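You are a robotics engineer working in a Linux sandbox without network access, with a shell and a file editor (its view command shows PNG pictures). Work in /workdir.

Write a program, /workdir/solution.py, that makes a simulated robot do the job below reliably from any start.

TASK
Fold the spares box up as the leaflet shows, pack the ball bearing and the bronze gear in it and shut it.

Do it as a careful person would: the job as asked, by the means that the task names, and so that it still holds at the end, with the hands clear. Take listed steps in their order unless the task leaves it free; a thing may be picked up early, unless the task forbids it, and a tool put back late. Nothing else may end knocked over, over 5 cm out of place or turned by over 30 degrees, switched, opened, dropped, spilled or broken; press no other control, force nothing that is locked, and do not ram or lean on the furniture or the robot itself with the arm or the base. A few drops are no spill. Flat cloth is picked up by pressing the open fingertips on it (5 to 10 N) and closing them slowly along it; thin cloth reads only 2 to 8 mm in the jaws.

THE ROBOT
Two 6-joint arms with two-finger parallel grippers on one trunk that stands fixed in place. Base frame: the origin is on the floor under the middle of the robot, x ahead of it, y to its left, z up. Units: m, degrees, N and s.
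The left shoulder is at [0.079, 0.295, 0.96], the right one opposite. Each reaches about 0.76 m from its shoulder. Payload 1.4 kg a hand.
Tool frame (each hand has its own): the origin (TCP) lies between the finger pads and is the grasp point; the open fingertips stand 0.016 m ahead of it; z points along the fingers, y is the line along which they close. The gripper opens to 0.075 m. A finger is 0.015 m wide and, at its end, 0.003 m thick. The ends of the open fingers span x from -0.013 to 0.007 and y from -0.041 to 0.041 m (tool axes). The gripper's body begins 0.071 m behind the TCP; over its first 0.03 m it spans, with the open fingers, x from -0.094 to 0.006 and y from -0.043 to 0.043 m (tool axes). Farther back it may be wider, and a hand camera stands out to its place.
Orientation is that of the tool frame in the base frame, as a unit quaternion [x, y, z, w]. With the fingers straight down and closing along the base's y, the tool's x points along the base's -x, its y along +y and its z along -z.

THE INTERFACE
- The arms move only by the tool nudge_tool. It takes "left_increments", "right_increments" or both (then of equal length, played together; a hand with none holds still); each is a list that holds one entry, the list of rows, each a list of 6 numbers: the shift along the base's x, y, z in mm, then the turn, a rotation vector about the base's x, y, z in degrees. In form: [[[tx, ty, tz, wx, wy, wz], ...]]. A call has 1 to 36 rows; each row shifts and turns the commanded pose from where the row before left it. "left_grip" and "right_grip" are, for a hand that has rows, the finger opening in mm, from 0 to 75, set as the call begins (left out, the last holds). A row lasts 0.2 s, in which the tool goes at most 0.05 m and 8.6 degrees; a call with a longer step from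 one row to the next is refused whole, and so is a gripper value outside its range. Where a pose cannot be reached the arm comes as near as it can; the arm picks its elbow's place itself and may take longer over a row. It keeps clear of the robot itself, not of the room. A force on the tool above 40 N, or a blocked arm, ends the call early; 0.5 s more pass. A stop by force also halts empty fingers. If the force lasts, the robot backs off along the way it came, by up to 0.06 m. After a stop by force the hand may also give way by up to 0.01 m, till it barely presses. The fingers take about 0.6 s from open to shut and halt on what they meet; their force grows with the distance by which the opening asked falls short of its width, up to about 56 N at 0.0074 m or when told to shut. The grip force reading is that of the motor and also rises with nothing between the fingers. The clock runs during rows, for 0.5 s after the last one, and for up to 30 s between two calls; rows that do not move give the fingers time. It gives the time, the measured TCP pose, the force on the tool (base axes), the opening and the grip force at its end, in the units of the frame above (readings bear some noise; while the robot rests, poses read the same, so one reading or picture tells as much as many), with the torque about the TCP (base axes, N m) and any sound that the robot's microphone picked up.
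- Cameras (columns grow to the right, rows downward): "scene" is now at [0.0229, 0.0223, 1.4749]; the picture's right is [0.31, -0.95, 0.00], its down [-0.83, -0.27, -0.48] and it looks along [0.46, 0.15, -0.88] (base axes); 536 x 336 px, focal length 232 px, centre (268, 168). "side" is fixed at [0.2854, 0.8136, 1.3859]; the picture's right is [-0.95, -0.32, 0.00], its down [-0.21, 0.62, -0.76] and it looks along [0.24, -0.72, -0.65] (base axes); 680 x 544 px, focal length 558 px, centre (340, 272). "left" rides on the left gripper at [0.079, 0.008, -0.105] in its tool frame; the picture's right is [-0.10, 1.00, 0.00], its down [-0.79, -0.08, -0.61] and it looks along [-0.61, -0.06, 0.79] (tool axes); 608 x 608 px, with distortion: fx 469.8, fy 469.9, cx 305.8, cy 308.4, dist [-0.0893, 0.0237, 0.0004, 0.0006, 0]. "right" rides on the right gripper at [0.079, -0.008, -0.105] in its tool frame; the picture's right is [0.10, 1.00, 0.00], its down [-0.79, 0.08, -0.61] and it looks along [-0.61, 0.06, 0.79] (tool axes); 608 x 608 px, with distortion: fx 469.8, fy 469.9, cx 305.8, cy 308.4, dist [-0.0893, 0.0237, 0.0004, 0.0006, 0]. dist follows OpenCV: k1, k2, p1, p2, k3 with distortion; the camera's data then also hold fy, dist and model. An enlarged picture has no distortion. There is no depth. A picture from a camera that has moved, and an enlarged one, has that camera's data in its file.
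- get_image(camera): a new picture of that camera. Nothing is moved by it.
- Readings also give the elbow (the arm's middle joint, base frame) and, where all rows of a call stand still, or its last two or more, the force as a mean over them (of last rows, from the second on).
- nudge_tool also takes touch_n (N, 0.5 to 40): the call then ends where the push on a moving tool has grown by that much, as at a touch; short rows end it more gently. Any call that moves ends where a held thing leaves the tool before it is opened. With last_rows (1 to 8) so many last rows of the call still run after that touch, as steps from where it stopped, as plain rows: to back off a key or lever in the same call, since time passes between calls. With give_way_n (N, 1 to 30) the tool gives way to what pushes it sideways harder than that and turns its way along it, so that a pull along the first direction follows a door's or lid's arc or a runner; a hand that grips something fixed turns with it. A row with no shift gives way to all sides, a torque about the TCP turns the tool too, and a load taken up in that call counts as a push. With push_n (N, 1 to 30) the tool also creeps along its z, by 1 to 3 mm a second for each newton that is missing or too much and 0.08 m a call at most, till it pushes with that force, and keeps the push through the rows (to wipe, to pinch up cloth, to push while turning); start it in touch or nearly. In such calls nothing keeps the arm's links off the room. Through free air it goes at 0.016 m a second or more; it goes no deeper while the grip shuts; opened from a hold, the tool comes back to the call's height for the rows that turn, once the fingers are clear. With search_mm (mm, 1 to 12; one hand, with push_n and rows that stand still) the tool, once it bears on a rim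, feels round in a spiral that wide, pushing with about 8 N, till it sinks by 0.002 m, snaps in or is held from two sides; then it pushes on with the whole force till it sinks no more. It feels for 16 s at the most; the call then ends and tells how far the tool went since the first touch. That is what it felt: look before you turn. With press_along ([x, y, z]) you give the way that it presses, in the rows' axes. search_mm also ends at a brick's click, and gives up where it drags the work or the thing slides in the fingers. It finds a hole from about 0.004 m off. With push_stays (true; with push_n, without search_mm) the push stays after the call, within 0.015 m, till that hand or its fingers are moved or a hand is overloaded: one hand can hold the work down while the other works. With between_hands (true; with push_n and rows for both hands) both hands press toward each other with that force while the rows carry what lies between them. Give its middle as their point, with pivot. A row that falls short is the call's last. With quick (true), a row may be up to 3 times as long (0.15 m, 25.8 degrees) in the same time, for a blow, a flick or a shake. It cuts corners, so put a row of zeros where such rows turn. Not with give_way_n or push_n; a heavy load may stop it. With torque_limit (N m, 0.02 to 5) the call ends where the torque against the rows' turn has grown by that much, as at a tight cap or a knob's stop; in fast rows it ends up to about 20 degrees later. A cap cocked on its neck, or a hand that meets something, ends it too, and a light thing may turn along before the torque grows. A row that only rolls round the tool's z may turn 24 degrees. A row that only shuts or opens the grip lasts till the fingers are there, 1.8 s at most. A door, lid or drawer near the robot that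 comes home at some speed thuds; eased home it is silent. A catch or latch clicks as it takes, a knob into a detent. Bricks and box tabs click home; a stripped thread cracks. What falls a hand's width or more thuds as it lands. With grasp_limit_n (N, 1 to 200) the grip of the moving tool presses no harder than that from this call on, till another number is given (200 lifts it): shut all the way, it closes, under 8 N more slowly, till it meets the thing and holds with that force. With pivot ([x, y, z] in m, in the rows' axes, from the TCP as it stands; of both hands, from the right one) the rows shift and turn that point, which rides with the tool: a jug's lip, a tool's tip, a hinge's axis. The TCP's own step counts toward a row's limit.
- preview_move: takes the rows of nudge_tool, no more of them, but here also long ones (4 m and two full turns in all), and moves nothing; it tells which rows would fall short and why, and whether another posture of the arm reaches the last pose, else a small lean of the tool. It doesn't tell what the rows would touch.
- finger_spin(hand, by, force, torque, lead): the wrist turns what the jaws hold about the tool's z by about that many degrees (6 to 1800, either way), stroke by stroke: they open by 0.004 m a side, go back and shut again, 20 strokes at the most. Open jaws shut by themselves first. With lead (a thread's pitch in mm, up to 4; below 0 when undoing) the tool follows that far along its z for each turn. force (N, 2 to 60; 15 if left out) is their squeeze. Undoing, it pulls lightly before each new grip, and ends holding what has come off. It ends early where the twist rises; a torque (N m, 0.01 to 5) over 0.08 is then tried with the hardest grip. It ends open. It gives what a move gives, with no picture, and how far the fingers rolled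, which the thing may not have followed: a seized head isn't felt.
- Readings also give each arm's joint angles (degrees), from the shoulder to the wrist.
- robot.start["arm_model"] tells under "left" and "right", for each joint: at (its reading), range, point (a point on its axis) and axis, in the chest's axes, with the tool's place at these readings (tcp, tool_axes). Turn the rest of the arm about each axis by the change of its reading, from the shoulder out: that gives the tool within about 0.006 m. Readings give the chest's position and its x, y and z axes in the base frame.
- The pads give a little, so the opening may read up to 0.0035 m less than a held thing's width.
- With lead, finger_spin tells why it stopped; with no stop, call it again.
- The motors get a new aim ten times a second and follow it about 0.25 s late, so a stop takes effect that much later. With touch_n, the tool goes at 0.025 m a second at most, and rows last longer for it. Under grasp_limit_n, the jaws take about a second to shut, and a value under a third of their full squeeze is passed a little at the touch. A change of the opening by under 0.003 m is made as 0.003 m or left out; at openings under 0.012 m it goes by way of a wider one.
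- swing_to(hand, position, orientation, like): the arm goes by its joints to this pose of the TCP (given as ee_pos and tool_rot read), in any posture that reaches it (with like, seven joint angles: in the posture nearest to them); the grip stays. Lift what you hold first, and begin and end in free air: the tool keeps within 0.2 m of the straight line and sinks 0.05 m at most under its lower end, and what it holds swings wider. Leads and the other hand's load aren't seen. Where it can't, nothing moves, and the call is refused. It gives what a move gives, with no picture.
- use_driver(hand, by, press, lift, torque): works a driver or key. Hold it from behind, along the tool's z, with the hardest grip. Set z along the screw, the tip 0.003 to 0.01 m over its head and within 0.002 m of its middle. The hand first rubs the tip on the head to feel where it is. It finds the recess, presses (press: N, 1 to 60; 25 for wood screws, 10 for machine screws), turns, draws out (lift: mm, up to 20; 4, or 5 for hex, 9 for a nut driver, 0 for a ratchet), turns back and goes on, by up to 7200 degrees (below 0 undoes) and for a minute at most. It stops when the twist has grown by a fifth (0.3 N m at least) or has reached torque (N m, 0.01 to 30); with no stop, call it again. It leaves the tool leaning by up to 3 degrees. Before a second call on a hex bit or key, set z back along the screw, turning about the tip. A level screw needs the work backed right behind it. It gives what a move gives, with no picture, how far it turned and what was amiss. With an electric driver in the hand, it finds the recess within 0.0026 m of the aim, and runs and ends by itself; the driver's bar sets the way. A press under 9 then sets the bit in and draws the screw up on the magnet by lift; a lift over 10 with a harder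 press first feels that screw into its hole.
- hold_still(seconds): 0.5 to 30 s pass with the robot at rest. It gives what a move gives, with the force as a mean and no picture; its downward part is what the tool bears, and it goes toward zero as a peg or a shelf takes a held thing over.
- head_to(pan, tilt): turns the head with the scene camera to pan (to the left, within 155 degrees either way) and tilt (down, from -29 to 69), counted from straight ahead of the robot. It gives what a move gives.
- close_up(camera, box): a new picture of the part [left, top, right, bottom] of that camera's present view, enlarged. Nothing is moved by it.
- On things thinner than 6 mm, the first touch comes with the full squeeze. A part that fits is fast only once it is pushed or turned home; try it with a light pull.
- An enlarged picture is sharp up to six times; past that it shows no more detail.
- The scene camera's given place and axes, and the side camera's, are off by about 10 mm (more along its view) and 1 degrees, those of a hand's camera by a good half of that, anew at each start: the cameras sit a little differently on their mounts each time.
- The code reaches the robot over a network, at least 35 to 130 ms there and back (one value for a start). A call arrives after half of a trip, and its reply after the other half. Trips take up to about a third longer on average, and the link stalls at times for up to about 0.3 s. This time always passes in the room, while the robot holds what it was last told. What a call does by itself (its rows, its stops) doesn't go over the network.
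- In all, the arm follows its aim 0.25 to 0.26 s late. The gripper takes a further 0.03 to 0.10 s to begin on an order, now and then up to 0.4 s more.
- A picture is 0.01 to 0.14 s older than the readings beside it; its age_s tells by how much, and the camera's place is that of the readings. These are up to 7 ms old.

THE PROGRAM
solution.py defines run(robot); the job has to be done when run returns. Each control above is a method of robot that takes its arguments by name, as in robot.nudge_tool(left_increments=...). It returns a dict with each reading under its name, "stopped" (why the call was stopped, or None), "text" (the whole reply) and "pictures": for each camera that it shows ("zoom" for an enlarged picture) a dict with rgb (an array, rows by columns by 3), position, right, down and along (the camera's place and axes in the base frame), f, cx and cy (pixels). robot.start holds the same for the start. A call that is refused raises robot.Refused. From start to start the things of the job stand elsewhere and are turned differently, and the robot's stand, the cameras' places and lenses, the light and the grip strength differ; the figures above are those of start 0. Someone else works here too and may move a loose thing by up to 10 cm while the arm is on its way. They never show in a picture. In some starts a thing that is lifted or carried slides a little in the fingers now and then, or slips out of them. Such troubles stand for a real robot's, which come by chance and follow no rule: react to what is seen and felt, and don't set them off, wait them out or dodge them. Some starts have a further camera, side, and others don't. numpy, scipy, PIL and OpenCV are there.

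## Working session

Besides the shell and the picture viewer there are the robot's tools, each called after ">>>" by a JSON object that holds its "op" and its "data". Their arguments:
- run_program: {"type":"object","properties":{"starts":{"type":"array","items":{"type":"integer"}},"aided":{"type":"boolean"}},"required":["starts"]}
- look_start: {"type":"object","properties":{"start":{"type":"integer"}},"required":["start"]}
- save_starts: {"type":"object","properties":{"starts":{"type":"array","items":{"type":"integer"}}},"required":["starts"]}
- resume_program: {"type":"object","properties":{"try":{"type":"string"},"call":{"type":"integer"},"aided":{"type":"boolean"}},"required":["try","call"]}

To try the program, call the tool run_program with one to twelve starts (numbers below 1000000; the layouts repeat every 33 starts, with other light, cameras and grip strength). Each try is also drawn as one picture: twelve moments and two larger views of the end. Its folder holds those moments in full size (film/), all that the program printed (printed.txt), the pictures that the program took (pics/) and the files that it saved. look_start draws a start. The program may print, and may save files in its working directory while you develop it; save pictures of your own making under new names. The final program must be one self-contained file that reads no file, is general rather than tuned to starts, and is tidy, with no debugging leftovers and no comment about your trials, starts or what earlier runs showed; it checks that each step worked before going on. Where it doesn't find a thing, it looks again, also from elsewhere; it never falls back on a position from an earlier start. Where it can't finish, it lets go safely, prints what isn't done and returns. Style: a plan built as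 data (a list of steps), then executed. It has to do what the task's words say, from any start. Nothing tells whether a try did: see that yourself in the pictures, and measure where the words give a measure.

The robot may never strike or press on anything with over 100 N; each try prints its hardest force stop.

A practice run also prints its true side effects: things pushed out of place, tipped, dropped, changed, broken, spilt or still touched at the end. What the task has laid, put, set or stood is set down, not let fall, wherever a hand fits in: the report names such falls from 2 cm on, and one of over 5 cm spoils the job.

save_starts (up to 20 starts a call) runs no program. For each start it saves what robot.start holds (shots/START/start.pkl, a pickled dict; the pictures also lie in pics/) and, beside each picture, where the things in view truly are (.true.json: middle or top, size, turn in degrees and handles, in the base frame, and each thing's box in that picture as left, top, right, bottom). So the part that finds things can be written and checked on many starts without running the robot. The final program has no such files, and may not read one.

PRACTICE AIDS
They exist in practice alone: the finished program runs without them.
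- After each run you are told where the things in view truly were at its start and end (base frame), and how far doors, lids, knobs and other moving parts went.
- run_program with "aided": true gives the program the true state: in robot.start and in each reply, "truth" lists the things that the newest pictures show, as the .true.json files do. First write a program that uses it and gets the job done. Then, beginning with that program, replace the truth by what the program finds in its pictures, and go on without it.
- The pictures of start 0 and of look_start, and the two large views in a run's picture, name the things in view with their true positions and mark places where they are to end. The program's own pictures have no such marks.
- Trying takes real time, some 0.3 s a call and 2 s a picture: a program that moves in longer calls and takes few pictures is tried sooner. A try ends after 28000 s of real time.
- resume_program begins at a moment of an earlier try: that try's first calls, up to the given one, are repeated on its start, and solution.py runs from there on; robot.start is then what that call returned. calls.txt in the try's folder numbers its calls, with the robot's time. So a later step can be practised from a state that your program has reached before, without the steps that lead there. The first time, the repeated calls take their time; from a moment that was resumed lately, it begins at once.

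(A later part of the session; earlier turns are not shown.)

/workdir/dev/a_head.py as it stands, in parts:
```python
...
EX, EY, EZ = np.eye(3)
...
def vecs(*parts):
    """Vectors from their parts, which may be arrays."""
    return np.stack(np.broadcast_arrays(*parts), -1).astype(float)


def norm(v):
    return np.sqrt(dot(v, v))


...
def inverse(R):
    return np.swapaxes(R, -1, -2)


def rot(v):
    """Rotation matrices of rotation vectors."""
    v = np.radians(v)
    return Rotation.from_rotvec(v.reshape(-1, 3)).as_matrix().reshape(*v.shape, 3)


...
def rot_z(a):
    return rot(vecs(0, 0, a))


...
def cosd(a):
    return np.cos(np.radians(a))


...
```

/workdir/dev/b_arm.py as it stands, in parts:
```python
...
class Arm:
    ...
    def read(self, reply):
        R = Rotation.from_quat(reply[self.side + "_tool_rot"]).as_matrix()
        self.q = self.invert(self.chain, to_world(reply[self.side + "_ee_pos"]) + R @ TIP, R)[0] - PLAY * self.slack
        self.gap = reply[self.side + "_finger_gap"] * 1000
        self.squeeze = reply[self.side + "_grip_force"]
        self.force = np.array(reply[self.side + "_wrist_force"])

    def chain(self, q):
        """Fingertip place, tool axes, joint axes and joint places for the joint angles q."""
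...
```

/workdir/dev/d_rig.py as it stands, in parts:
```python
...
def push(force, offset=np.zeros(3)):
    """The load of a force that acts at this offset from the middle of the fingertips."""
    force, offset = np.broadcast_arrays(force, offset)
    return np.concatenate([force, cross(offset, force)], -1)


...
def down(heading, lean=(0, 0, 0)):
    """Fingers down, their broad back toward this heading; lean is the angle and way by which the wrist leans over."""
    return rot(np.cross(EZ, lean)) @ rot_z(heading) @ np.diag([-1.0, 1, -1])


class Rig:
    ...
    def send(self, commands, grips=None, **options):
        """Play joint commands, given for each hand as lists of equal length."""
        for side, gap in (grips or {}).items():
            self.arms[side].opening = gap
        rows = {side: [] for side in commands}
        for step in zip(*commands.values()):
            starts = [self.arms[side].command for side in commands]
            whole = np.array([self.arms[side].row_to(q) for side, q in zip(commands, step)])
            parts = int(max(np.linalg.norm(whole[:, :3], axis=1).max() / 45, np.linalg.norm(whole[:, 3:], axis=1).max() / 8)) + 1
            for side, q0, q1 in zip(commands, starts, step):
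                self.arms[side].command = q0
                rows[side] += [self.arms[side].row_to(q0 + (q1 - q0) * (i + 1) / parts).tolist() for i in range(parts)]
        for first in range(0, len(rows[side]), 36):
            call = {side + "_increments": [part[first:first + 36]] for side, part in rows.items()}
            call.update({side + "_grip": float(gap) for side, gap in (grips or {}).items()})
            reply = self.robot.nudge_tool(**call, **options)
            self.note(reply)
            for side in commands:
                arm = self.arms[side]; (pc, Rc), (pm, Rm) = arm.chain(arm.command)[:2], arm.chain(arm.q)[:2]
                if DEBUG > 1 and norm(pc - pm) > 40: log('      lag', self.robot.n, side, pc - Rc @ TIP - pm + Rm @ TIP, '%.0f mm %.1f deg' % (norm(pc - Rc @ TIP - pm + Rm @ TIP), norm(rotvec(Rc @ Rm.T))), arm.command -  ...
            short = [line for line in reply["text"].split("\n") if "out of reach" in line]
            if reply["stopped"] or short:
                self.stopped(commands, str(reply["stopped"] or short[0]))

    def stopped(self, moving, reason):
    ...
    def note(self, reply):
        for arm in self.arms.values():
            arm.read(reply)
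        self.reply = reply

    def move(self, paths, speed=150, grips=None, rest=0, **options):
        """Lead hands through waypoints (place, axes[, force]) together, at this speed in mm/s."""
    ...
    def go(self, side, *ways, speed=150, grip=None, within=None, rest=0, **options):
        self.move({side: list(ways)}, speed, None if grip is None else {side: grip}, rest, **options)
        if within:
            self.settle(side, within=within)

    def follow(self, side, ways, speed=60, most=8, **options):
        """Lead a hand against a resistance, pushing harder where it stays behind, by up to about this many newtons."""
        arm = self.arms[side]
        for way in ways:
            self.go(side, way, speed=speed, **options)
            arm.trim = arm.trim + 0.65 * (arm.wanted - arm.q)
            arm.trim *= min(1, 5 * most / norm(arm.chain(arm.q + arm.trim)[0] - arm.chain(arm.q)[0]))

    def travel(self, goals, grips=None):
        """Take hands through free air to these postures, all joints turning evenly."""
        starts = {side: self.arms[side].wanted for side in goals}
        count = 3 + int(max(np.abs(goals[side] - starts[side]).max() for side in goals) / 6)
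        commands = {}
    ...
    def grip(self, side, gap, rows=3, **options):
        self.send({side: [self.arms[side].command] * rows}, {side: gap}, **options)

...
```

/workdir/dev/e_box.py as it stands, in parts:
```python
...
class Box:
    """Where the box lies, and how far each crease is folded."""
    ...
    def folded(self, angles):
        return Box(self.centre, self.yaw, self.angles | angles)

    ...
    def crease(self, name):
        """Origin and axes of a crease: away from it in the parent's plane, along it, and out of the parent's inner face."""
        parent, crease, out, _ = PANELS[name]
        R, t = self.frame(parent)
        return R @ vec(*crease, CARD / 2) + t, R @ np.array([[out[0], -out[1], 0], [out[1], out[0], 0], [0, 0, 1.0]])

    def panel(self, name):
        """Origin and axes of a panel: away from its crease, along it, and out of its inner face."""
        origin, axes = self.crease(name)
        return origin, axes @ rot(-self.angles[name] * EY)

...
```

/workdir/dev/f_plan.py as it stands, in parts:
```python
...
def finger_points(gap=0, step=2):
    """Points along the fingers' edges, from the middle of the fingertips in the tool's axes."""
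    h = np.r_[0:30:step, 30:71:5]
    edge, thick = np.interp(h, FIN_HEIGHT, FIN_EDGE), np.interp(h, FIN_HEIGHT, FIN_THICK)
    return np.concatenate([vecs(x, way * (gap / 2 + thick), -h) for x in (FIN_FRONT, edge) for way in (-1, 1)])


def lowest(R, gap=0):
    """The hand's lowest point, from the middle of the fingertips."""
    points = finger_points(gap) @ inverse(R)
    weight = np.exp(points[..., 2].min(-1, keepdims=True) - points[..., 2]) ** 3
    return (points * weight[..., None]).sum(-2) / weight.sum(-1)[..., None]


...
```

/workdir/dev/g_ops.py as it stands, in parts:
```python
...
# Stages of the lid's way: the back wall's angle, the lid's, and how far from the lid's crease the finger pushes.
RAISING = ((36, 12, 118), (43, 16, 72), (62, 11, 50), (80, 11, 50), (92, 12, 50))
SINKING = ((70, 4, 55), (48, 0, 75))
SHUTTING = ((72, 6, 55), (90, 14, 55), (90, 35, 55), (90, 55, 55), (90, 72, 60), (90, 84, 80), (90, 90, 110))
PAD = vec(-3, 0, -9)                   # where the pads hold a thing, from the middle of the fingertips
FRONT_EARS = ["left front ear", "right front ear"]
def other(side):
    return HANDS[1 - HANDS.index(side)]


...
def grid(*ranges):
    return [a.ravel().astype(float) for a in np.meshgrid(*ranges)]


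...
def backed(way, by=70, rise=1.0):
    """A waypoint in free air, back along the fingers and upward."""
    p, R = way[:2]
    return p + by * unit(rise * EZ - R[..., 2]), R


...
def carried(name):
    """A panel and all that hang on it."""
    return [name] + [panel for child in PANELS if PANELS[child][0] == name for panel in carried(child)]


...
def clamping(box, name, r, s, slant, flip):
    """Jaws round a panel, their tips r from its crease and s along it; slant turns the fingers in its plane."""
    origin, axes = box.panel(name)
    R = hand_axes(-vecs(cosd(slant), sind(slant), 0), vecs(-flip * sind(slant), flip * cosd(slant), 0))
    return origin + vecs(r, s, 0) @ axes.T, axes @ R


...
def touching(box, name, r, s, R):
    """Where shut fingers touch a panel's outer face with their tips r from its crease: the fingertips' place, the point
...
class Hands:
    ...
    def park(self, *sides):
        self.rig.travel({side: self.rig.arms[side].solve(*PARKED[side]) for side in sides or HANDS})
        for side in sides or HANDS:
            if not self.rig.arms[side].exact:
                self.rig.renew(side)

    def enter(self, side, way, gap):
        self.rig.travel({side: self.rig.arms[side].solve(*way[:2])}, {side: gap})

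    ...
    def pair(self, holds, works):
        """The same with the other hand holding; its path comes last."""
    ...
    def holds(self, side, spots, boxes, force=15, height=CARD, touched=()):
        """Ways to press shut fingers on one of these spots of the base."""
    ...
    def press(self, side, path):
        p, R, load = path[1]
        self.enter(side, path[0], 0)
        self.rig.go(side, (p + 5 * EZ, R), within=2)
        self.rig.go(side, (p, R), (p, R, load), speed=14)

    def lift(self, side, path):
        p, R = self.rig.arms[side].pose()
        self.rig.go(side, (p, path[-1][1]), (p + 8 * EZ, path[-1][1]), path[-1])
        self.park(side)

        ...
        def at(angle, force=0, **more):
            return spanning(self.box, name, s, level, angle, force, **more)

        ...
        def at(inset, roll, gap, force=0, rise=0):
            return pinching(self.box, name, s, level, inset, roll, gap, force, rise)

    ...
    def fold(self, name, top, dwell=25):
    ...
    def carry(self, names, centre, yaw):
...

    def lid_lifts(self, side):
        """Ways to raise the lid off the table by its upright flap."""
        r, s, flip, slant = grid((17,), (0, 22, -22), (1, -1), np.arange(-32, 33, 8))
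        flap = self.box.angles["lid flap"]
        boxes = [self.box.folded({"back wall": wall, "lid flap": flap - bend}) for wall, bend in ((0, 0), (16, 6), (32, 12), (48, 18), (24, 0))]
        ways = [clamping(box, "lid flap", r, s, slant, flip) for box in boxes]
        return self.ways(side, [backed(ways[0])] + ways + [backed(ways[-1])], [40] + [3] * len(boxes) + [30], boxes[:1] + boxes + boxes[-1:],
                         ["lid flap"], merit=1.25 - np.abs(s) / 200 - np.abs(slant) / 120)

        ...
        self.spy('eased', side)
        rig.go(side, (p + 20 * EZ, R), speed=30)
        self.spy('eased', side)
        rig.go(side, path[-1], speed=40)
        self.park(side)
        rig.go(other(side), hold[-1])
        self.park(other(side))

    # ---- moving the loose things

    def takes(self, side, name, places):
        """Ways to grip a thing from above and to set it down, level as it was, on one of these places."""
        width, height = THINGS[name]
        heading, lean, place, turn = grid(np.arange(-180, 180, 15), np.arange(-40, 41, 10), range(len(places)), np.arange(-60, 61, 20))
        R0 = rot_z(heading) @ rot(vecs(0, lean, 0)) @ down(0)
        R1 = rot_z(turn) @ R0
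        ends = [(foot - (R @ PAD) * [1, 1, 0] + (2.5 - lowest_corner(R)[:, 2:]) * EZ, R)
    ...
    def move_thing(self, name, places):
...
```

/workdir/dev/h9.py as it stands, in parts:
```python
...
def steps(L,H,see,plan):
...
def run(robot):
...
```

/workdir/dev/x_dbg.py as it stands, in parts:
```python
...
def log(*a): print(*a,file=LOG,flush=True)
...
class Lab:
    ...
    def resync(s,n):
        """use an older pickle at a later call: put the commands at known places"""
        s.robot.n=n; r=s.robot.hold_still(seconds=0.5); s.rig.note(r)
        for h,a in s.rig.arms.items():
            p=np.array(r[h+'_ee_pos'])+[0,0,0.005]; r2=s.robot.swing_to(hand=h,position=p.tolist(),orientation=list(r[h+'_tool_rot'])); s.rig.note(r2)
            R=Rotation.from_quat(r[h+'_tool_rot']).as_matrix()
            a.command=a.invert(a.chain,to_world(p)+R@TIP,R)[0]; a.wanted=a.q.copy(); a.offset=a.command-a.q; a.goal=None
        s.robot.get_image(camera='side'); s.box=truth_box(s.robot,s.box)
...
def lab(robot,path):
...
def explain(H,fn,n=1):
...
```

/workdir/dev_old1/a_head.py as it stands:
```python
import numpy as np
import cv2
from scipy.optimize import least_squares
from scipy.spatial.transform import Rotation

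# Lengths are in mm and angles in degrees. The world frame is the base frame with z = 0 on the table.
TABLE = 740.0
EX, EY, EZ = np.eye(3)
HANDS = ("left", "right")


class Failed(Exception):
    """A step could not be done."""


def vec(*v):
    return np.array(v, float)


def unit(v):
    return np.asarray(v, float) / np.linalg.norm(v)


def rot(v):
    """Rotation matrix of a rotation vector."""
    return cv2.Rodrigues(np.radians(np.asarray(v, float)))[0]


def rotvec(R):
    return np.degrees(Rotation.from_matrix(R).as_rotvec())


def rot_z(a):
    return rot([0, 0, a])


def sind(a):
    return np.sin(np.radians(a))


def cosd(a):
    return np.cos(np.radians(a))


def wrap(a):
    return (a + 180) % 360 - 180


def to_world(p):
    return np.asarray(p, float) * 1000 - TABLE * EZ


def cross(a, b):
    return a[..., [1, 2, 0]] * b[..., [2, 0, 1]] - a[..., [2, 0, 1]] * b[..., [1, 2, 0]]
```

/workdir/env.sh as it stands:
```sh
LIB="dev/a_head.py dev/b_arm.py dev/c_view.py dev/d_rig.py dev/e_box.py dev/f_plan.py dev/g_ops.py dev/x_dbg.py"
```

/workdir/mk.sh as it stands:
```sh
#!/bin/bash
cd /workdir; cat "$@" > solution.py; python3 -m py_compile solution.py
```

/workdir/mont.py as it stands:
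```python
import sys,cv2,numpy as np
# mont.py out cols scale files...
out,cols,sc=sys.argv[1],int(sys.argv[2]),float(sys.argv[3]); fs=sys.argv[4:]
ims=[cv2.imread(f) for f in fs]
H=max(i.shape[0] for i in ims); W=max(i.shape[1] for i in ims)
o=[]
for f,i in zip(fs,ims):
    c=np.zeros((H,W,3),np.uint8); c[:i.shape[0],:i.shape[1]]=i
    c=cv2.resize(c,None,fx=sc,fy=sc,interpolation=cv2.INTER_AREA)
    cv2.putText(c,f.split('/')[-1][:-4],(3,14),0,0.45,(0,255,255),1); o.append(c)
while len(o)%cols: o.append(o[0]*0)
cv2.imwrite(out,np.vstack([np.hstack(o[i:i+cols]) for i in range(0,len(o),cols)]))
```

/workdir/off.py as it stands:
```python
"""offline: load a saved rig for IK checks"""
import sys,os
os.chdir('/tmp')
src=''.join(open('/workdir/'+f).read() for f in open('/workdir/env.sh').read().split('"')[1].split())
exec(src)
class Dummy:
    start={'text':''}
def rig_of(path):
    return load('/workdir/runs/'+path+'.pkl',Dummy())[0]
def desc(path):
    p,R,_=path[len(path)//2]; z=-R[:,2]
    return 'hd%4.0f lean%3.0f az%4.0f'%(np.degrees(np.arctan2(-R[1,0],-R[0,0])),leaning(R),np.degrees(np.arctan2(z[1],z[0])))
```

```bash
cd /workdir; cat > L2 <<'E'
#!/bin/bash
# latest log without the tray's angles
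d=${1:-$(ls -d /workdir/runs/* | tail -1)}; [ -d "$d" ] || d=/workdir/runs/$1
cut -c1-400 $d/log.txt | sed -E 's/RS [0-9]+\?? LS [0-9]+\?? RBE [0-9]+\?? LBE [0-9]+\?? RFE [0-9]+\?? LFE [0-9]+\?? FW [0-9]+\?? TOP [0-9]+\?? IW [0-9]+\??//'
E
chmod +x L2; ./L2
```

```text
wall 10:46:41
1255 2776 w750 start box [424, -42, 1] -11.0  BW 10? LID 21 FLAP 97 RW 91 LW 91
sweep lid left 0.30 hd  63 lean 46 az 114 hd  66 lean 25 az 152 hd -15 lean 12 az 180
1265 2796.5 h00 push L p[-21.8 196.1 113.5] e[ 1.6 -1.9  3.4] F[ 1.7  1.1 -1.2] g0.0 box [425, -42, 1] -11.0  BW 20 LID 34 FLAP 97 RW 91 LW 91
1267 2798.6 h01 push L p[-23.6 150.8  95.2] e[-0.2 -2.5  5.3] F[0.6 1.7 1.4] g0.0 box [425, -42, 1] -11.0  BW 26 LID 43 FLAP 97 RW 91 LW 91
1269 2800.4 h02 push L p[-21.4 118.4  89.9] e[ 2.  -1.5  3.2] F[-0.3  1.  -1.1] g0.0 box [425, -42, 1] -11.0  BW 36 LID 55 FLAP 97 RW 91 LW 91
1271 2802.2 h03 push L p[-21.7  91.2  96.9] e[ 1.8 -0.1  1. ] F[-0.2  1.8 -0.6] g0.0 box [425, -42, 1] -11.0  BW 42 LID 70 FLAP 97 RW 91 LW 91
1273 2803.8 h04 push L p[-14.3  77.9 101.2] e[9.2 7.4 4.3] F[-0.5  6.4  2.8] g0.0 box [425, -42, 1] -10.0  BW 46 LID 73 FLAP 97 RW 91 LW 91
1275 2805.2 h05 push L p[-15.5  77.  100.3] e[8.  6.5 3.4] F[-0.5  7.8  3.1] g0.0 box [425, -42, 1] -10.0  BW 47 LID 73 FLAP 97 RW 91 LW 91
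1282 2841 w862 *swept box [425, -42, 1] -10.0  BW 26 LID 37 FLAP 97 RW 91 LW 91
== saved swept at call 1282
1283 2840.7 h06 p box [425, -42, 1] -10.0  BW 26 LID 37 FLAP 97 RW 91 LW 91
shut left 1.00 hd  45 lean 59 az 108 hd -74 lean 24 az -90
1293 2861.1 h07 push L p[  3.1 104.  103.7] e[ 0.9 -5.2  7.2] F[ 0.2  0.2 -1.6] g0.0 box [425, -42, 1] -10.0  BW 46 LID 52 FLAP 97 RW 91 LW 91
1295 2863.2 h08 push L p[  1.2  61.7 109.4] e[-1.  -8.8  7.8] F[-0.1  1.6 -0.3] g0.0 box [425, -42, 1] -10.0  BW 59 LID 64 FLAP 97 RW 91 LW 91
1297 2864.8 h09 push L p[14.2 63.6 96.5] e[11.6 13.2  1.2] F[-0.7  6.6  3.4] g0.0 box [428, -46, 1] -13.0  BW 60 LID 64 FLAP 97 RW 90 LW 90
1299 2866.4 h10 push L p[16.9 64.8 82.4] e[13.4 30.3  0.1] F[ 1.1 11.2  6.2] g0.0 box [429, -51, 1] -15.0  BW 62 LID 63 FLAP 97 RW 90 LW 90
1301 2868.0 h11 push L p[ 2.2 19.2 60.8] e[-1.5 -1.6 -8.2] F[1.1 1.3 2.6] g0.0 box [425, -54, 1] -14.0  BW 91 LID 77 FLAP 98 RW 89 LW 88
1303 2869.8 h12 push L p[-5.8  1.4 51.4] e[-8.6  4.  -6.7] F[-1.4  2.5  1.3] g0.0 box [425, -54, 1] -14.0  BW 91 LID 88 FLAP 98 RW 89 LW 88
1305 2871.7 h13 push L p[ -2.3 -34.4  48.3] e[-4.5 -1.  -0.9] F[-1.2  2.4  0.5] g0.0 box [425, -54, 1] -14.0  BW 91 LID 91 FLAP 98 RW 89 LW 88
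1307 2873.3 h14 press L p[ -3.7 -33.7  44.3] e[-5.8 -0.3 -4.9] F[0.7 0.1 6.8] g0.0 box [425, -54, 1] -14.0  BW 91 LID 92 FLAP 98 RW 89 LW 88
1309 2874.9 h15 press L p[ -5.7 -32.9  42.9] e[-7.9  0.5 -6.3] F[-0.4  1.2 11.5] g0.0 box [425, -54, 1] -14.0  BW 91 LID 92 FLAP 98 RW 89 LW 88
1311 2876.5 h16 press L p[ -5.9 -32.6  42.8] e[-8.   0.8 -6.5] F[-0.3  2.5 12.9] g0.0 box [425, -54, 1] -14.0  BW 91 LID 92 FLAP 98 RW 89 LW 88
1314 2889.7 h17 eased L p[  4.9 -37.5  58.8] e[ 2.7 -4.1  3.5] F[ 0.3  0.2 -1. ] g0.0 box [425, -54, 1] -14.0  BW 89 LID 87 FLAP 98 RW 89 LW 88
1316 2891.5 h18 eased L p[  4.9 -36.5  73.6] e[ 2.7 -3.1  4.4] F[-0.2  0.2 -1.6] g0.0 box [426, -54, 1] -14.0  BW 87 LID 82 FLAP 98 RW 89 LW 88
1322 2906 w993 *shut box [426, -52, 1] -14.0  BW 52? LID 56 FLAP 98 RW 89? LW 88
== saved shut at call 1322
1323 2905.8 h19 p box [426, -52, 1] -14.0  BW 52? LID 56 FLAP 98 RW 89? LW 88
1326 2912 w1000 end box [426, -52, 1] -14.0  BW 52? LID 56 FLAP 98 RW 89? LW 88
wall 10:50:53
```

```bash
cd /workdir; ls *.png leaf* 2>/dev/null | head -30; ls runs | head -8; ls runs/001_start0 runs/002_start0 runs/001_start0/pics 2>/dev/null | head -40; ./M 3 0.7 4 10 11 13 17 19
```

```text
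002_start0
003_start2
004_start2
005_start3
006_start13
006_start3
007_start3
008_start3
runs/002_start0:
calls.txt
film
film.png
pics
printed.txt
solution.py
z0.png
z1.png
z2.png
z3.png
z4.png
```

View /tmp/m.png

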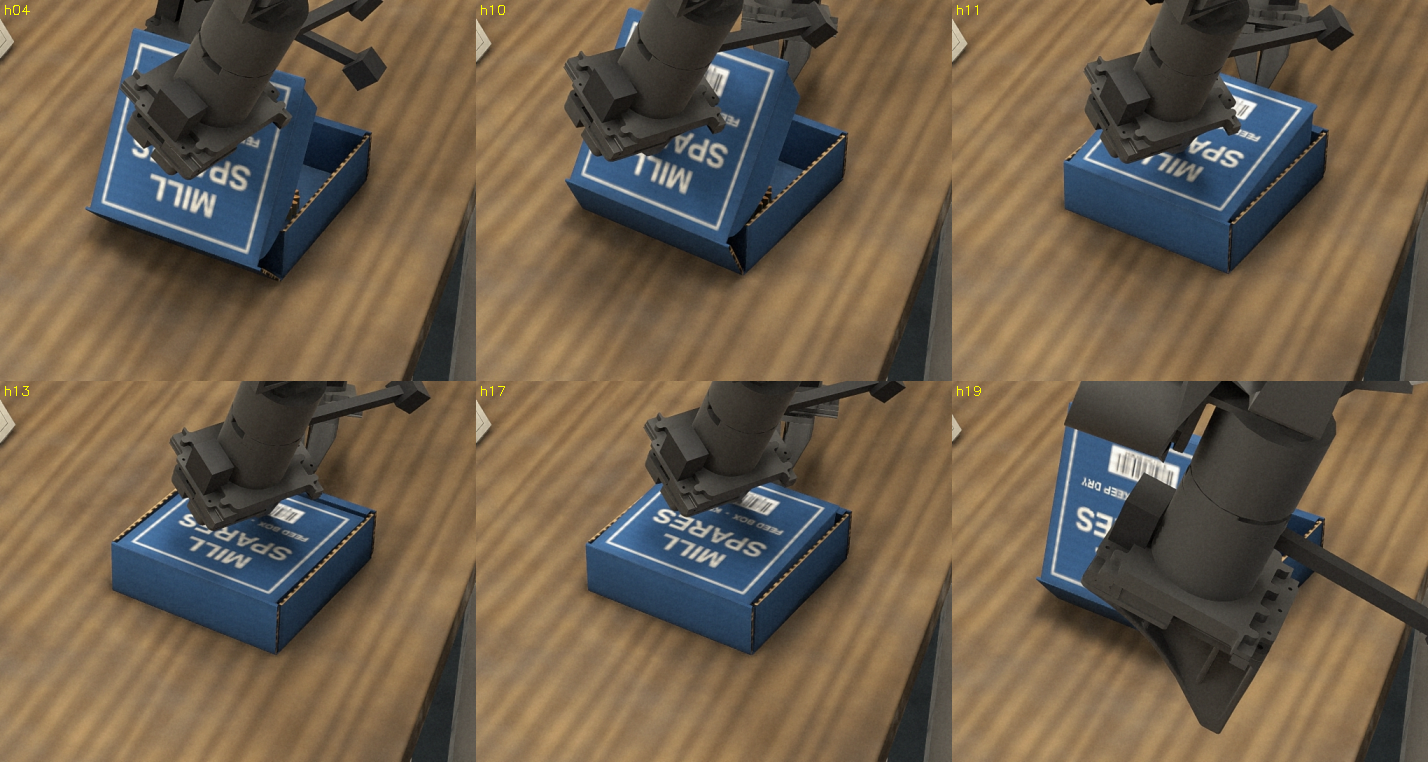

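```bash
cd /workdir; python3 -c "
import cv2
for i in range(5): print(cv2.imread('runs/002_start0/z%d.png'%i).shape)
"; cat runs/002_start0/solution.py | head -20; python3 mont.py /tmp/m.png 2 1.0 runs/002_start0/z1.png runs/002_start0/z2.png runs/002_start0/z3.png runs/002_start0/z4.png
```

```text
(544, 680, 3)
(544, 680, 3)
(544, 680, 3)
(544, 680, 3)
(336, 536, 3)
import numpy as np, cv2
def sv(n,p): cv2.imwrite(n, cv2.cvtColor(np.asarray(p['rgb']), cv2.COLOR_RGB2BGR))
def run(robot):
    print({k:v for k,v in robot.start.items() if k!='pictures'})
    r=robot.close_up(camera='side', box=[0,60,290,370]); print(r['text']); print(r.keys()); sv('z0.png', r['pictures']['zoom'])
    r=robot.close_up(camera='side', box=[0,130,145,275]); sv('z1.png', r['pictures']['zoom'])
    r=robot.close_up(camera='side', box=[110,80,255,225]); sv('z2.png', r['pictures']['zoom'])
    r=robot.close_up(camera='side', box=[190,220,430,480]); sv('z3.png', r['pictures']['zoom'])
    r=robot.head_to(pan=10,tilt=40); print(r['text']); print(r.keys(), r['pictures'].keys())
    r=robot.close_up(camera='scene', box=[200,100,340,220]); sv('z4.png', r['pictures']['zoom'])
```

View /tmp/m.png

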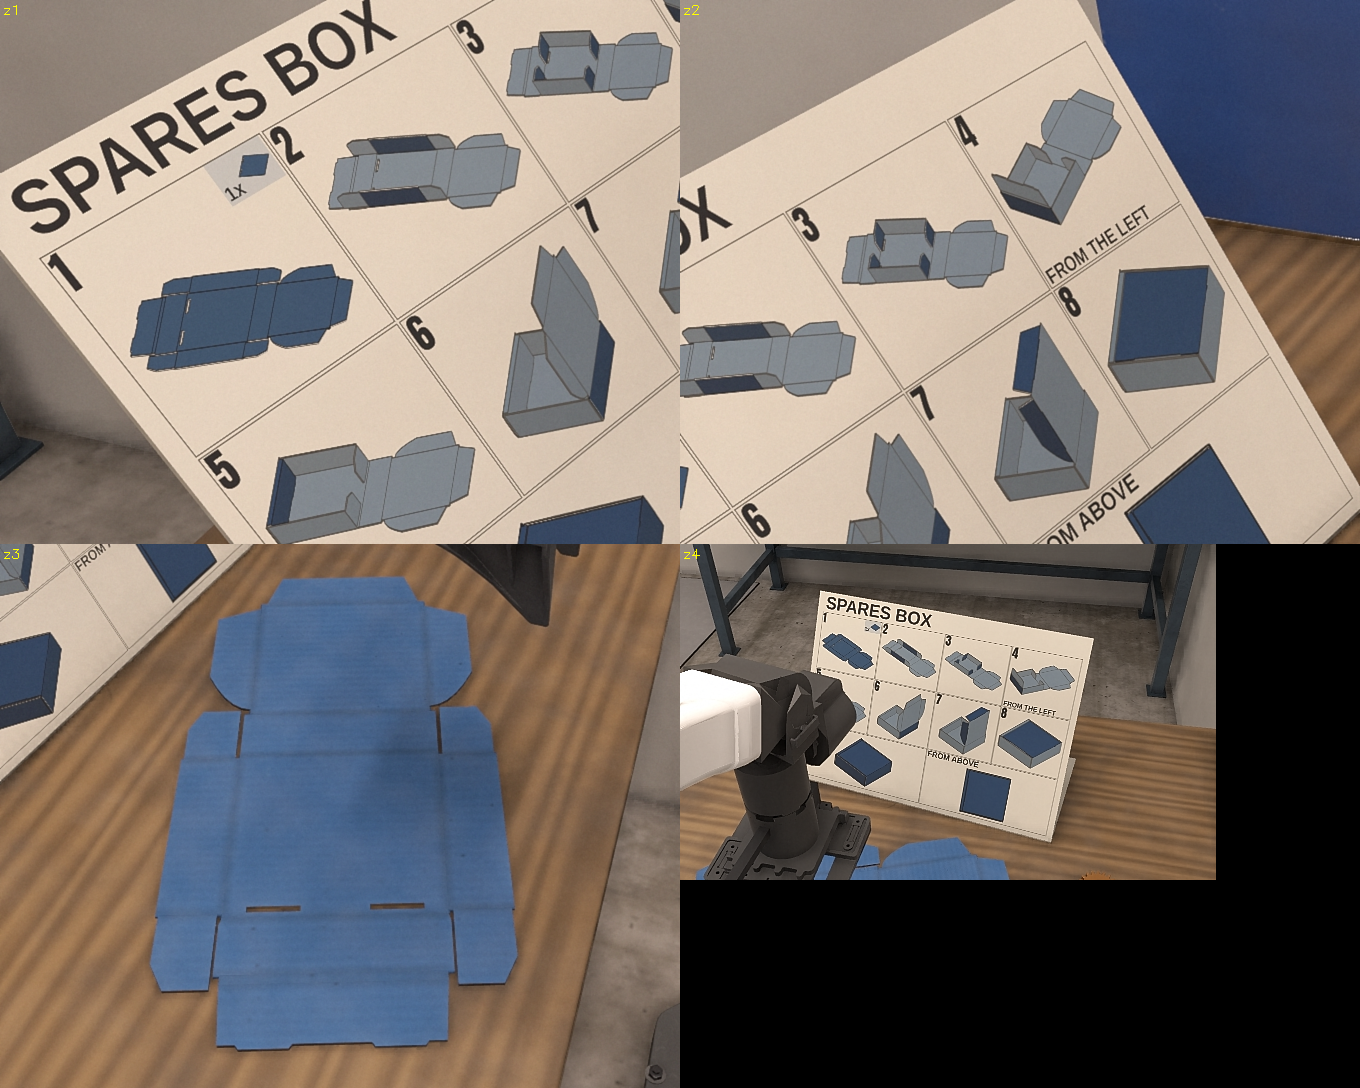

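```bash
cd /workdir; . ./env.sh
python3 - <<'E'
s=open('dev/g_ops.py').read()
a=s.index('    def lid_lifts'); b=s.index('    # ---- moving the loose things')
s=s[:a]+'''    def lid_lifts(self, side, top):
        """Ways to raise the back wall by the lid's flap. The flap is bent back a little, which keeps the lid straight."""
        r, s, flip, slant = grid((17,), (0, 22, -22), (1, -1), np.arange(-32, 33, 8))
        flap, start = self.box.angles["lid flap"], self.box.angles["back wall"]
        walls = [*np.linspace(start, top, 5), 0.7 * top, 0.45 * top]
        bends = [0, 7, 14, 20, 24, 12, 0]
        boxes = [self.box.folded({"back wall": wall, "lid": self.box.angles["lid"] + bend / 5, "lid flap": flap - bend})
                 for wall, bend in zip(walls, bends)]
        ways = [(*clamping(box, "lid flap", r, s, slant, flip), push(min(bend / 10, 1.5) * box.panel("lid")[1][:, 2]))
                for box, bend in zip(boxes, bends)]
        return self.ways(side, [backed(ways[0])] + ways + [backed(ways[-1], 60, 0)], [40] + [3] * len(boxes) + [30],
                         boxes[:1] + boxes + boxes[-1:], ["lid flap"], merit=1.25 - np.abs(s) / 200 - np.abs(slant) / 120)

    def plan_lift(self, top):
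        spots = [(x, y) for x in (0, 30, -30) for y in (-10, -30)]
        return self.pair(lambda side: self.holds(side, spots, [self.box]), lambda side: self.lid_lifts(side, top))

    def lift_lid(self):
        for top in (84, 74, 64, 54):
            score, side, path, _, hold = self.plan_lift(top)
            if score > 0.6:
                break
        log('lift lid', top, side, '%.2f' % score, desc(path[1:2]), desc(path[5:6]), desc(hold))
        rig = self.rig
        self.press(other(side), hold)
        self.enter(side, path[0], 40)
        rig.go(side, path[1], within=1.5)
        rig.grip(side, 0, grasp_limit_n=200)
        for way in path[2:-3]:
            rig.go(side, way, speed=70)
            self.spy('lift', side)
        rig.note(rig.robot.hold_still(seconds=12))
        rig.go(side, *path[-3:-1], speed=90)
        rig.grip(side, 30)
        rig.go(side, path[-1])
        self.park(side)
        self.lift(other(side), hold)

    def lid_stages(self):
        """The stages of SHUTTING that are still ahead."""
        return [stage for stage in SHUTTING if stage[0] > min(self.box.angles["back wall"] + 8, 89)]

    def lid_sweeps(self, side):
        """Ways to push the back wall upright and the lid down with the shut fingers."""
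        s, twist, slant, apart, low, high = grid((0, 25, -25), np.arange(-180, 180, 15), (-24, -12, 0, 12, 24), (11, 22, 35), (34, 44), (66, 82))
        wall, lid = self.box.angles["back wall"], self.box.angles["lid"]
        first = wall, lid, np.interp(wall + lid, (30, 70), (122, 60))
        stages = [(wall, max(lid, first[1] + 10), r) for wall, lid, r in self.lid_stages()]
        axes = self.box.crease("back wall")[1]
        hand = rot(vecs(slant, 0, 0)) @ rot_z(twist) @ down(0)
        ways, boxes, merit = [], [], [1.3 - np.abs(s) / 150 - np.abs(slant) / 120]
        for k, (wall, lid, r) in enumerate([first] + stages):
            boxes.append(self.box.folded({"back wall": wall, "lid": lid}))
            R = axes @ rot(vecs(0, 90 - np.clip(wall + lid - apart, low + max(45 - wall - lid, 0), high), 0)) @ hand
            p, contact, reach = touching(boxes[-1], "lid", r, s, R)
            inward = boxes[-1].panel("lid")[1][:, 2]
            force = 230 / (reach + 45 * (lid < 20)) * (k > 0)
            ways.append((p - 12 * inward * (k == 0), R, push(force[:, None] * inward, contact)))
            merit.append((25 + 99 * (wall + lid < 60) + r - reach) / 15)
        return self.ways(side, [backed(ways[0], 190 - first[2], 0)] + ways + [backed(ways[-1])], 0, boxes[:1] + boxes + boxes[-1:],
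                         ["lid", "lid flap"], merit=np.min(merit, 0))

    def tucks(self, side):
        """Ways to stand the shut fingers outside the front wall, and then to push the lid's flap in over it."""
        s, twist, slant, lean = grid((0, 20, -20), (75, 90, 105, -75, -90, -105), np.arange(-24, 25, 12), (32, 40))
        axes = self.box.crease("front wall")[1]
        R = axes @ rot(vecs(0, lean, 0)) @ rot(vecs(slant, 0, 0)) @ rot_z(twist) @ down(0)
        tip = finger_points()[finger_points()[:, 2] == 0] @ inverse(R) @ axes
        ways = [(self.box.at("base", 0, y, z) + vecs(-tip[..., 0].min(1), s, -tip[..., 2].min(1)) @ axes.T, R, push(-force * axes[:, 0]))
                for y, z, force in TUCKING]
        boxes = [self.box.folded({"back wall": 90, "lid": lid}) for lid in (45, 58, 68, 68, 68, 68)]
        return self.ways(side, [backed(ways[0])] + ways + [backed(ways[2])], 0, [self.box] + boxes + boxes[-1:],
                         carried("front wall") + FRONT_EARS + ["lid flap"], merit=1.3 - np.abs(s) / 100 - np.abs(slant) / 80 - np.abs(cosd(twist)))

    def plan_shut(self):
        return self.pair(self.tucks, self.lid_sweeps)

    def shut(self):
        score, side, path, _, tuck = self.plan_shut()
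        log('shut', side, '%.2f' % score, desc(path[1:2]), desc(path[-2:-1]), desc(tuck))
        rig, helper, outward = self.rig, other(side), self.box.crease("front wall")[1][:, 0]
        self.enter(helper, tuck[0], 0)
        rig.go(helper, tuck[1], within=2)
        rig.go(helper, tuck[2], speed=20)
        self.enter(side, path[0], 0)
        rig.go(side, path[1], within=2.5)
        for way in path[2:-4]:
            rig.follow(side, [way], most=2, speed=60)
            self.spy('push', side, helper)
        rig.follow(side, [way], most=3)
        self.spy('push', side, helper)
        rig.go(helper, tuck[3], tuck[4], within=2)
        self.spy('up', side, helper)
        for way in (tuck[5], tuck[6], tuck[6], tuck[6]):
            rig.follow(helper, [way], most=4, speed=30)
            self.spy('tuck', side, helper)
        p, R, load = tuck[6]
        for way, back in zip(path[-4:-2], (1, 4)):
            for _ in range(2):
                rig.move({side: [way], helper: [(p + back * outward, R, load)]}, speed=30)
                rig.press_on(side, 4)
                self.spy('down', side, helper)
        rig.arms[helper].trim = np.zeros(6)
        rig.go(helper, tuck[4], tuck[-1])
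        rig.follow(side, [path[-2]], most=3, speed=40)
        self.spy('slid', side)
        p, R, load = path[-2]
        rig.go(side, (p, R, load + push(-9 * EZ, lowest(R))), speed=20)
        self.spy('press', side)
        rig.note(rig.robot.hold_still(seconds=25))
        rig.arms[side].trim = np.zeros(6)
        rig.go(side, (p, R), (p + 6 * EZ, R), speed=30)
        self.spy('eased', side)
        rig.go(side, path[-1], speed=60)
        self.park()

'''+s[b:]
a=s.index('RAISING = '); b=s.index('PAD = vec')
s=s[:a]+'''SHUTTING = ((48, 4, 100), (62, 8, 70), (77, 10, 48), (90, 12, 38), (90, 30, 44), (90, 50, 55), (90, 68, 65),
            (90, 79, 70), (90, 85, 75), (90, 90, 110))
# Places (y, z) of the fingertip that stops the box from sliding and then tucks the flap in, and its force.
TUCKING = ((-85, 30, 0), (-79, 30, 0), (-86, 40, 0), (-88, 64, 0), (-76, 59, 2), (-62, 52.5, 3.5))
'''+s[b:]
open('dev/g_ops.py','w').write(s)
s=open('dev/d_rig.py').read()
s=s.replace('''        arm = self.arms[side]
        for way in ways:
            self.go(side, way, speed=speed, **options)
            arm.trim = arm.trim + 0.65 * (arm.wanted - arm.q)
            arm.trim *= min(1, 5 * most / norm(arm.chain(arm.q + arm.trim)[0] - arm.chain(arm.q)[0]))
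''','''        for way in ways:
            self.go(side, way, speed=speed, **options)
            self.press_on(side, most)

    def press_on(self, side, most):
        arm = self.arms[side]
        arm.trim = arm.trim + 0.65 * (arm.wanted - arm.q)
        arm.trim *= min(1, 5 * most / norm(arm.chain(arm.q + arm.trim)[0] - arm.chain(arm.q)[0]))
''')
open('dev/d_rig.py','w').write(s)
E
cat > /tmp/o2.py <<'E'
exec(open('/workdir/off.py').read())
import time
L=Lab(Dummy(),'077_start6/packed'); H=Hands(L.rig,L.box)
def show(tag,r):
    print(tag,'%.2f'%r[0],r[1],*([desc(r[2][1:2]),desc(r[2][-4:-3]),desc(r[4])] if r[2] else []),flush=True)
A=L.box.angles
for c,yaw in(((424,-42),-10),((420,-20),0),((420,-60),-25),((440,-60),15),((496,-167),30)):
    print(c,yaw)
    H.box=Box(c,yaw,A|{'back wall':0,'lid':0,'lid flap':60})
    for top in (84,64): show(' lift %d'%top,H.plan_lift(top))
    for w in(30,42):
        H.box=Box(c,yaw,A|{'back wall':w,'lid':0,'lid flap':58})
        t=time.time(); show(' shut %d'%w,H.plan_shut()); 
print(time.time()-t)
H.box=Box((424,-42),-10,A|{'back wall':40,'lid':0,'lid flap':58})
explain(H,H.plan_shut)
H.box=Box((424,-42),-10,A|{'back wall':0,'lid':0,'lid flap':60})
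explain(H,lambda: H.lid_lifts('left',84))
E
python3 /tmp/o2.py
```

```text
(424, -42) -10
 lift 84 -0.61 left hd   7 lean 43 az 131 hd -30 lean 46 az-148 hd -15 lean  0 az-180
 lift 64 1.07 left hd   3 lean 38 az 122 hd -16 lean 28 az-160 hd -15 lean  0 az-180
 shut 30 1.18 left hd  46 lean 42 az  98 hd  50 lean 27 az 108 hd -10 lean 40 az-100
 shut 42 1.18 left hd  41 lean 54 az  95 hd  50 lean 27 az 108 hd -10 lean 40 az-100
(420, -20) 0
 lift 84 -0.53 left hd  17 lean 43 az 141 hd -20 lean 46 az-138 hd  29 lean 12 az -90
 lift 64 1.07 left hd  13 lean 38 az 132 hd  -6 lean 28 az-150 hd -30 lean  0 az-180
 shut 30 1.12 left hd  56 lean 42 az 108 hd  60 lean 27 az 118 hd  -0 lean 40 az -90
 shut 42 1.14 left hd  46 lean 53 az  90 hd  58 lean 24 az  90 hd  -0 lean 40 az -90
(420, -60) -25
 lift 84 -0.17 left hd  -8 lean 43 az 116 hd -45 lean 46 az-163 hd  -1 lean 12 az-120
 lift 64 1.07 left hd -12 lean 38 az 107 hd -31 lean 28 az-175 hd -30 lean  0 az-180
 shut 30 1.05 left hd  49 lean 33 az  87 hd  49 lean 27 az  93 hd -25 lean 40 az-115
 shut 42 0.96 left hd  20 lean 57 az  94 hd  25 lean 33 az 113 hd -25 lean 40 az-115
(440, -60) 15
 lift 84 -9.00 None
 lift 64 0.89 left hd  32 lean 43 az 156 hd   6 lean 35 az-143 hd -15 lean  0 az-180
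 shut 30 0.90 left hd  57 lean 42 az 123 hd  61 lean 27 az 133 hd  -4 lean 41 az -93
 shut 42 0.90 left hd  46 lean 53 az 105 hd  57 lean 24 az 105 hd  -4 lean 41 az -93
(496, -167) 30
 lift 84 -9.00 None
 lift 64 -9.00 None
 shut 30 -9.00 None
 shut 42 -9.00 None
0.8930063247680664
left 150 [1.2 1.2 1.1] [[1.2 1.3 1.3 1.3]]
hd  51 lean 14 az 137
   0 q [-12.  45.  86.  58.  41.  36.] table 103(4) room 192(15) fin 105 | f12 b90 r144(11)
   1 q [-3. 48. 94. 36. 40. 51.] table 52(4) room 169(15) fin 54 | f12 b46 r92(12) | f10 b24 r62(11)
   2 q [  8.  41. 103.  20.  40.  69.] table 72(4) room 196(0) fin 75 | f12 b43 r69(11) | f5 b20 r58(11)
   3 q [ 16.  37. 102.  22.  57.  73.] table 93(4) room 207(11) fin 93 | f12 b43 r47(11) | f3 b19 r39(11)
   4 q [24. 36. 97. 29. 73. 76.] table 113(8) room 194(11) fin 96 | f12 b43 r38(11) | f5 b18 r30(11)
   5 q [32. 38. 87. 41. 89. 79.] table 124(8) room 183(11) fin 107 | f12 b44 r46(11) | f4 b22 r38(11)
   6 q [34. 40. 84. 42. 90. 82.] table 122(8) room 179(11) fin 105 | f12 b49 r74(11) | f4 b37 r69(11)
   7 q [37. 43. 82. 41. 90. 84.] table 110(8) room 172(11) fin 93 | f12 b53 r98(11) | f4 b53 r96(11)
   8 q [38. 45. 81. 40. 90. 85.] table 99(8) room 167(11) fin 82 | f12 b57 r111(11) | f3 b57 r110(11)
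   9 q [39. 46. 81. 39. 91. 86.] table 92(8) room 163(11) fin 74 | f12 b54 r117(11) | f3 b54 r117(11)
   10 q [42. 50. 75. 41. 91. 90.] table 85(8) room 155(11) fin 68 | f12 b49 r123(12) | f2 b49 r122(12)
   11 q [42. 43. 71. 52. 91. 90.] table 154(8) room 177(11) fin 137 | f12 b112 r191(12)
right 0 [] []
merit -1.0760734675756851 1.3 margin -29.267586186922387 hd-166 lean 33 az 128
   0 q [  58.   84.   14.  117.  125. -125.] table 108(0) room 62(20) fin 97 | f12 b15 r36(15)
   1 q [  54.   88.   14.  110.  127. -130.] table 70(0) room 50(20) fin 59 | f12 b2 r-16(15) | f12 b24 r4(15)
   2 q [  49.   82.   14.  101.  123. -137.] table 106(0) room 86(20) fin 92 | f3 b-22 r7(10) | f9 b-9 r-17(10)
   3 q [  47.   81.   14.   96.  121. -140.] table 107(0) room 94(20) fin 92 | f3 b-5 r15(10) | f-10 b-27 r-5(10)
   4 q [  45.   82.   14.   95.  121. -142.] table 106(0) room 97(20) fin 91 | f-2 b7 r46(10) | f-8 b-22 r30(10)
   5 q [  49.   65.   46.   82.  121. -138.] table 111(0) room 143(20) fin 95 | f2 b-4 r75(10) | f2 b-4 r75(10)
   6 q [  48.   58.   60.   74.  121. -139.] table 109(0) room 156(0) fin 93 | f12 b13 r97(10) | f4 b13 r97(10)
   7 q [  47.   54.   70.   67.  121. -140.] table 98(0) room 153(0) fin 83 | f12 b32 r105(10) | f4 b32 r105(10)
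   8 q [  46.   53.   74.   63.  121. -141.] table 87(0) room 151(0) fin 72 | f12 b24 r104(10) | f5 b24 r104(10)
   9 q [  46.   52.   77.   61.  121. -141.] table 81(0) room 150(0) fin 65 | f12 b21 r102(10) | f4 b21 r102(10)
   10 q [  43.   47.   90.   52.  122. -145.] table 74(0) room 143(0) fin 59 | f12 b18 r99(10) | f5 b19 r99(10)
   11 q [  46.   41.   83.   66.  121. -141.] table 141(0) room 131(0) fin 126 | f12 b70 r166(10)
right 76 [1.2 1.1 1.1] [[1.3 1.3 1.3 1.2]]
hd -10 lean 40 az-100
   0 q [  4.  32. 106.  36.  50.  19.] table 124(8) room 127(11) fin 110 | f12 b132 r184(12)
   1 q [  7.  41. 108.  21.  51.  23.] table 58(8) room 119(11) fin 44 | f12 b47 r122(11) | f9 b48 r104(10)
   2 q [  8.  41. 108.  21.  51.  24.] table 58(8) room 120(11) fin 44 | f12 b40 r112(11) | f4 b17 r85(12)
   3 q [  7.  40. 108.  23.  51.  23.] table 68(8) room 119(11) fin 54 | f12 b47 r115(12) | f9 b44 r100(12)
   4 q [  6.  36. 107.  28.  51.  22.] table 92(8) room 121(11) fin 78 | f12 b66 r127(12) | f10 b64 r117(12)
   5 q [  8.  37. 106.  26.  51.  24.] table 87(8) room 122(11) fin 73 | f12 b55 r114(12) | f1 b53 r105(12)
   6 q [ 10.  39. 106.  23.  51.  27.] table 80(8) room 124(11) fin 66 | f12 b41 r99(12) | f-1 b39 r91(12)
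   7 q [  3.  31. 105.  38.  50.  19.] table 134(8) room 131(11) fin 120 | f12 b110 r162(12)
left 3 [0.8 0.7 0.5] [[0.9 0.8 1.3 1.3]]
hd -20 lean 36 az-165
   0 q [ -7.  21. 124.   8.  58.  -3.] table 115(8) room 106(11) fin 81 | f12 b104 r157(12)
   1 q [ -3.  34. 124.  -7.  60.   1.] table 50(8) room 123(11) fin 25 | f12 b42 r100(12) | f1 b39 r94(12)
   2 q [  7.  17. 122.   9.  78.   2.] table 128(8) room 117(11) fin 101 | f11 b46 r105(12) | f1 b39 r94(12)
   3 q [ 22.  12. 112.  25.  99.   7.] table 190(8) room 127(11) fin 164 | f11 b50 r109(12) | f1 b39 r94(12)
   4 q [ 39.  20.  93.  44. 120.  15.] table 228(8) room 139(11) fin 201 | f11 b54 r111(12) | f1 b39 r94(12)
   5 q [ 53.  42.  59.  73. 138.  26.] table 235(1) room 132(11) fin 211 | f11 b56 r111(12) | f1 b39 r94(12)
   6 q [ 38.  19.  96.  42. 122.  13.] table 219(8) room 135(11) fin 193 | f11 b49 r108(12) | f1 b39 r94(12)
   7 q [ 24.  14. 114.  23. 106.   5.] table 174(8) room 119(11) fin 147 | f11 b42 r100(12) | f1 b39 r94(12)
   8 q [ 26.   4. 112.  34. 107.   7.] table 224(8) room 125(11) fin 196 | f12 b99 r153(12)
```

```bash
cd /workdir; . ./env.sh; python3 - <<'E'
s=open('dev/h9.py').read()
a=s.index('def run(robot)')
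s=s[:a]+'''def run(robot):
    log('wall',time.strftime('%X'))
    L,H,see=lab(robot,'074_start6/lidstation')
    L.resync(918); H.box=L.box
    see('start'); A=lambda n: H.box.angles[n]
    WALLS=('front wall','left side','right side')
    steps(L,H,see,[
      ('wing',lambda: H.fold('left lid wing',160,22),1,lambda: A('left lid wing')>86),
      ('wings',lambda: H.fold('right lid wing',160,22),0,lambda: A('right lid wing')>86),
      ('*flap',lambda: H.fold('lid flap',110,1),1,lambda: A('lid flap')>50),
      ('carry',lambda: H.carry(WALLS,(420,-40),-10),0,None),
      ('lift',H.lift_lid,1,lambda: A('back wall')>18),
      ('pack',lambda: H.move_thing('ball bearing',[H.box.at('base',30,2,3)]),0,None),
      ('*packed',lambda: H.move_thing('bronze gear',[H.box.at('base',-30,2,3)]),0,None),
      ('*shut',H.shut,1,lambda: A('lid')>80)])
    L.robot.hold_still(seconds=10); see('end')
    log('wall',time.strftime('%X'))
'''
open('dev/h13.py','w').write(s)
E
./mk.sh $LIB dev/h13.py; sed -n 916,920p runs/075_start6/calls.txt
```

```text
916 2086.5 s nudge_tool
917 2086.5 s close_up
918 2086.6 s get_image
919 2091.4 s nudge_tool
920 2093.2 s nudge_tool
```

>>> {"op": "resume_program", "data": {"try": "075_start6", "call": 918, "aided": true}}

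```text
start 6: the program ran to its end; ended at 2822 s after 463 calls; force stops 0; side effects: none; picture: runs/079_start6/film.png
truly, at the start (base frame, m): spares box middle [0.448, 0.044, 0.741], turned -16.0 degrees; ball bearing middle [0.58, -0.178, 0.749], turned -97.0 degrees; spares box inside top [0.449, 0.046, 0.743], turned -16.0 degrees; bronze gear middle [0.361, -0.182, 0.748], turned 30.0 degrees; spares box left side middle [0.353, 0.072, 0.741], turned to 0.0 degrees (shut 90.0, open 0.0); spares box left back ear middle [0.382, 0.167, 0.741], turned to 0.0 degrees (shut 90.0, open 0.0); spares box inner wall middle [0.406, -0.101, 0.741], turned to 0.0 degrees (shut 90.0, open 0.0); spares box left front ear middle [0.325, -0.026, 0.741], turned to -0.0 degrees (shut 90.0, open 0.0); spares box wall top middle [0.413, -0.076, 0.741], turned to -0.0 degrees (shut 90.0, open 0.0); spares box front wall middle [0.42, -0.051, 0.741], turned to -0.0 degrees (shut 90.0, open 0.0); spares box back wall middle [0.477, 0.139, 0.741], turned to -0.0 degrees (shut 90.0, open 0.0); spares box left lid wing middle [0.419, 0.257, 0.741], turned to 0.0 degrees (shut 90.0, open 0.0); spares box right front ear middle [0.515, -0.082, 0.741], turned to -0.0 degrees (shut 90.0, open 0.0); spares box lid middle [0.503, 0.229, 0.741], turned to 0.0 degrees (shut 90.0, open 0.0); spares box right side middle [0.544, 0.016, 0.741], turned to 0.0 degrees (shut 90.0, open 0.0); spares box right back ear middle [0.571, 0.111, 0.741], turned to 0.0 degrees (shut 90.0, open 0.0)
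truly, at the end (base frame, m): spares box middle [0.416, -0.092, 0.741], turned -9.0 degrees; spares box inside top [0.416, -0.091, 0.743], turned -9.0 degrees; bronze gear middle [0.333, -0.394, 0.748], turned 32.0 degrees; spares box wall top middle [0.404, -0.165, 0.786], turned to 92.5 degrees (shut 90.0, open 0.0); spares box left front ear middle [0.357, -0.157, 0.764], turned to 89.6 degrees (shut 90.0, open 0.0); spares box front wall middle [0.404, -0.168, 0.764], turned to 89.4 degrees (shut 90.0, open 0.0); spares box inner wall middle [0.405, -0.161, 0.764], turned to 86.6 degrees (shut 90.0, open 0.0); spares box lid flap middle [0.405, -0.157, 0.768], turned to 87.0 degrees (shut 90.0, open 0.0); spares box left side middle [0.34, -0.08, 0.764], turned to 89.6 degrees (shut 90.0, open 0.0); spares box left lid wing middle [0.346, -0.077, 0.769], turned to 93.5 degrees (shut 90.0, open 0.0); spares box lid middle [0.417, -0.086, 0.786], turned to 92.6 degrees (shut 90.0, open 0.0); priming bung middle [0.33, 0.605, 0.756], turned -90.0 degrees; spares box right lid wing middle [0.485, -0.099, 0.769], turned to 97.4 degrees (shut 90.0, open 0.0); spares box right side middle [0.491, -0.104, 0.764], turned to 89.7 degrees (shut 90.0, open 0.0); black thumb nut middle [0.395, 0.635, 0.747], turned -90.0 degrees; spares box back wall middle [0.428, -0.016, 0.764], turned to 87.6 degrees (shut 90.0, open 0.0)
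truly, parts that move: spares box left side turns from 90 (shut) to 0 (open) degrees: 0 at the start, 0 to 89.6 on the way, 89.6 at the end; spares box left back ear turns from 90 (shut) to 0 (open) degrees: 0 at the start, 0 to 95.3 on the way, 92.9 at the end; spares box inner wall turns from 90 (shut) to 0 (open) degrees: 0 at the start, 0 to 101.7 on the way, 86.6 at the end; spares box left front ear turns from 90 (shut) to 0 (open) degrees: -0 at the start, -0 to 89.6 on the way, 89.6 at the end; spares box wall top turns from 90 (shut) to 0 (open) degrees: -0 at the start, -0 to 93.2 on the way, 92.5 at the end; spares box front wall turns from 90 (shut) to 0 (open) degrees: -0 at the start, -0 to 89.6 on the way, 89.4 at the end; spares box back wall turns from 90 (shut) to 0 (open) degrees: -0 at the start, -0.3 to 90.8 on the way, 87.6 at the end; spares box left lid wing turns from 90 (shut) to 0 (open) degrees: 0 at the start, 0 to 157.2 on the way, 93.5 at the end
```

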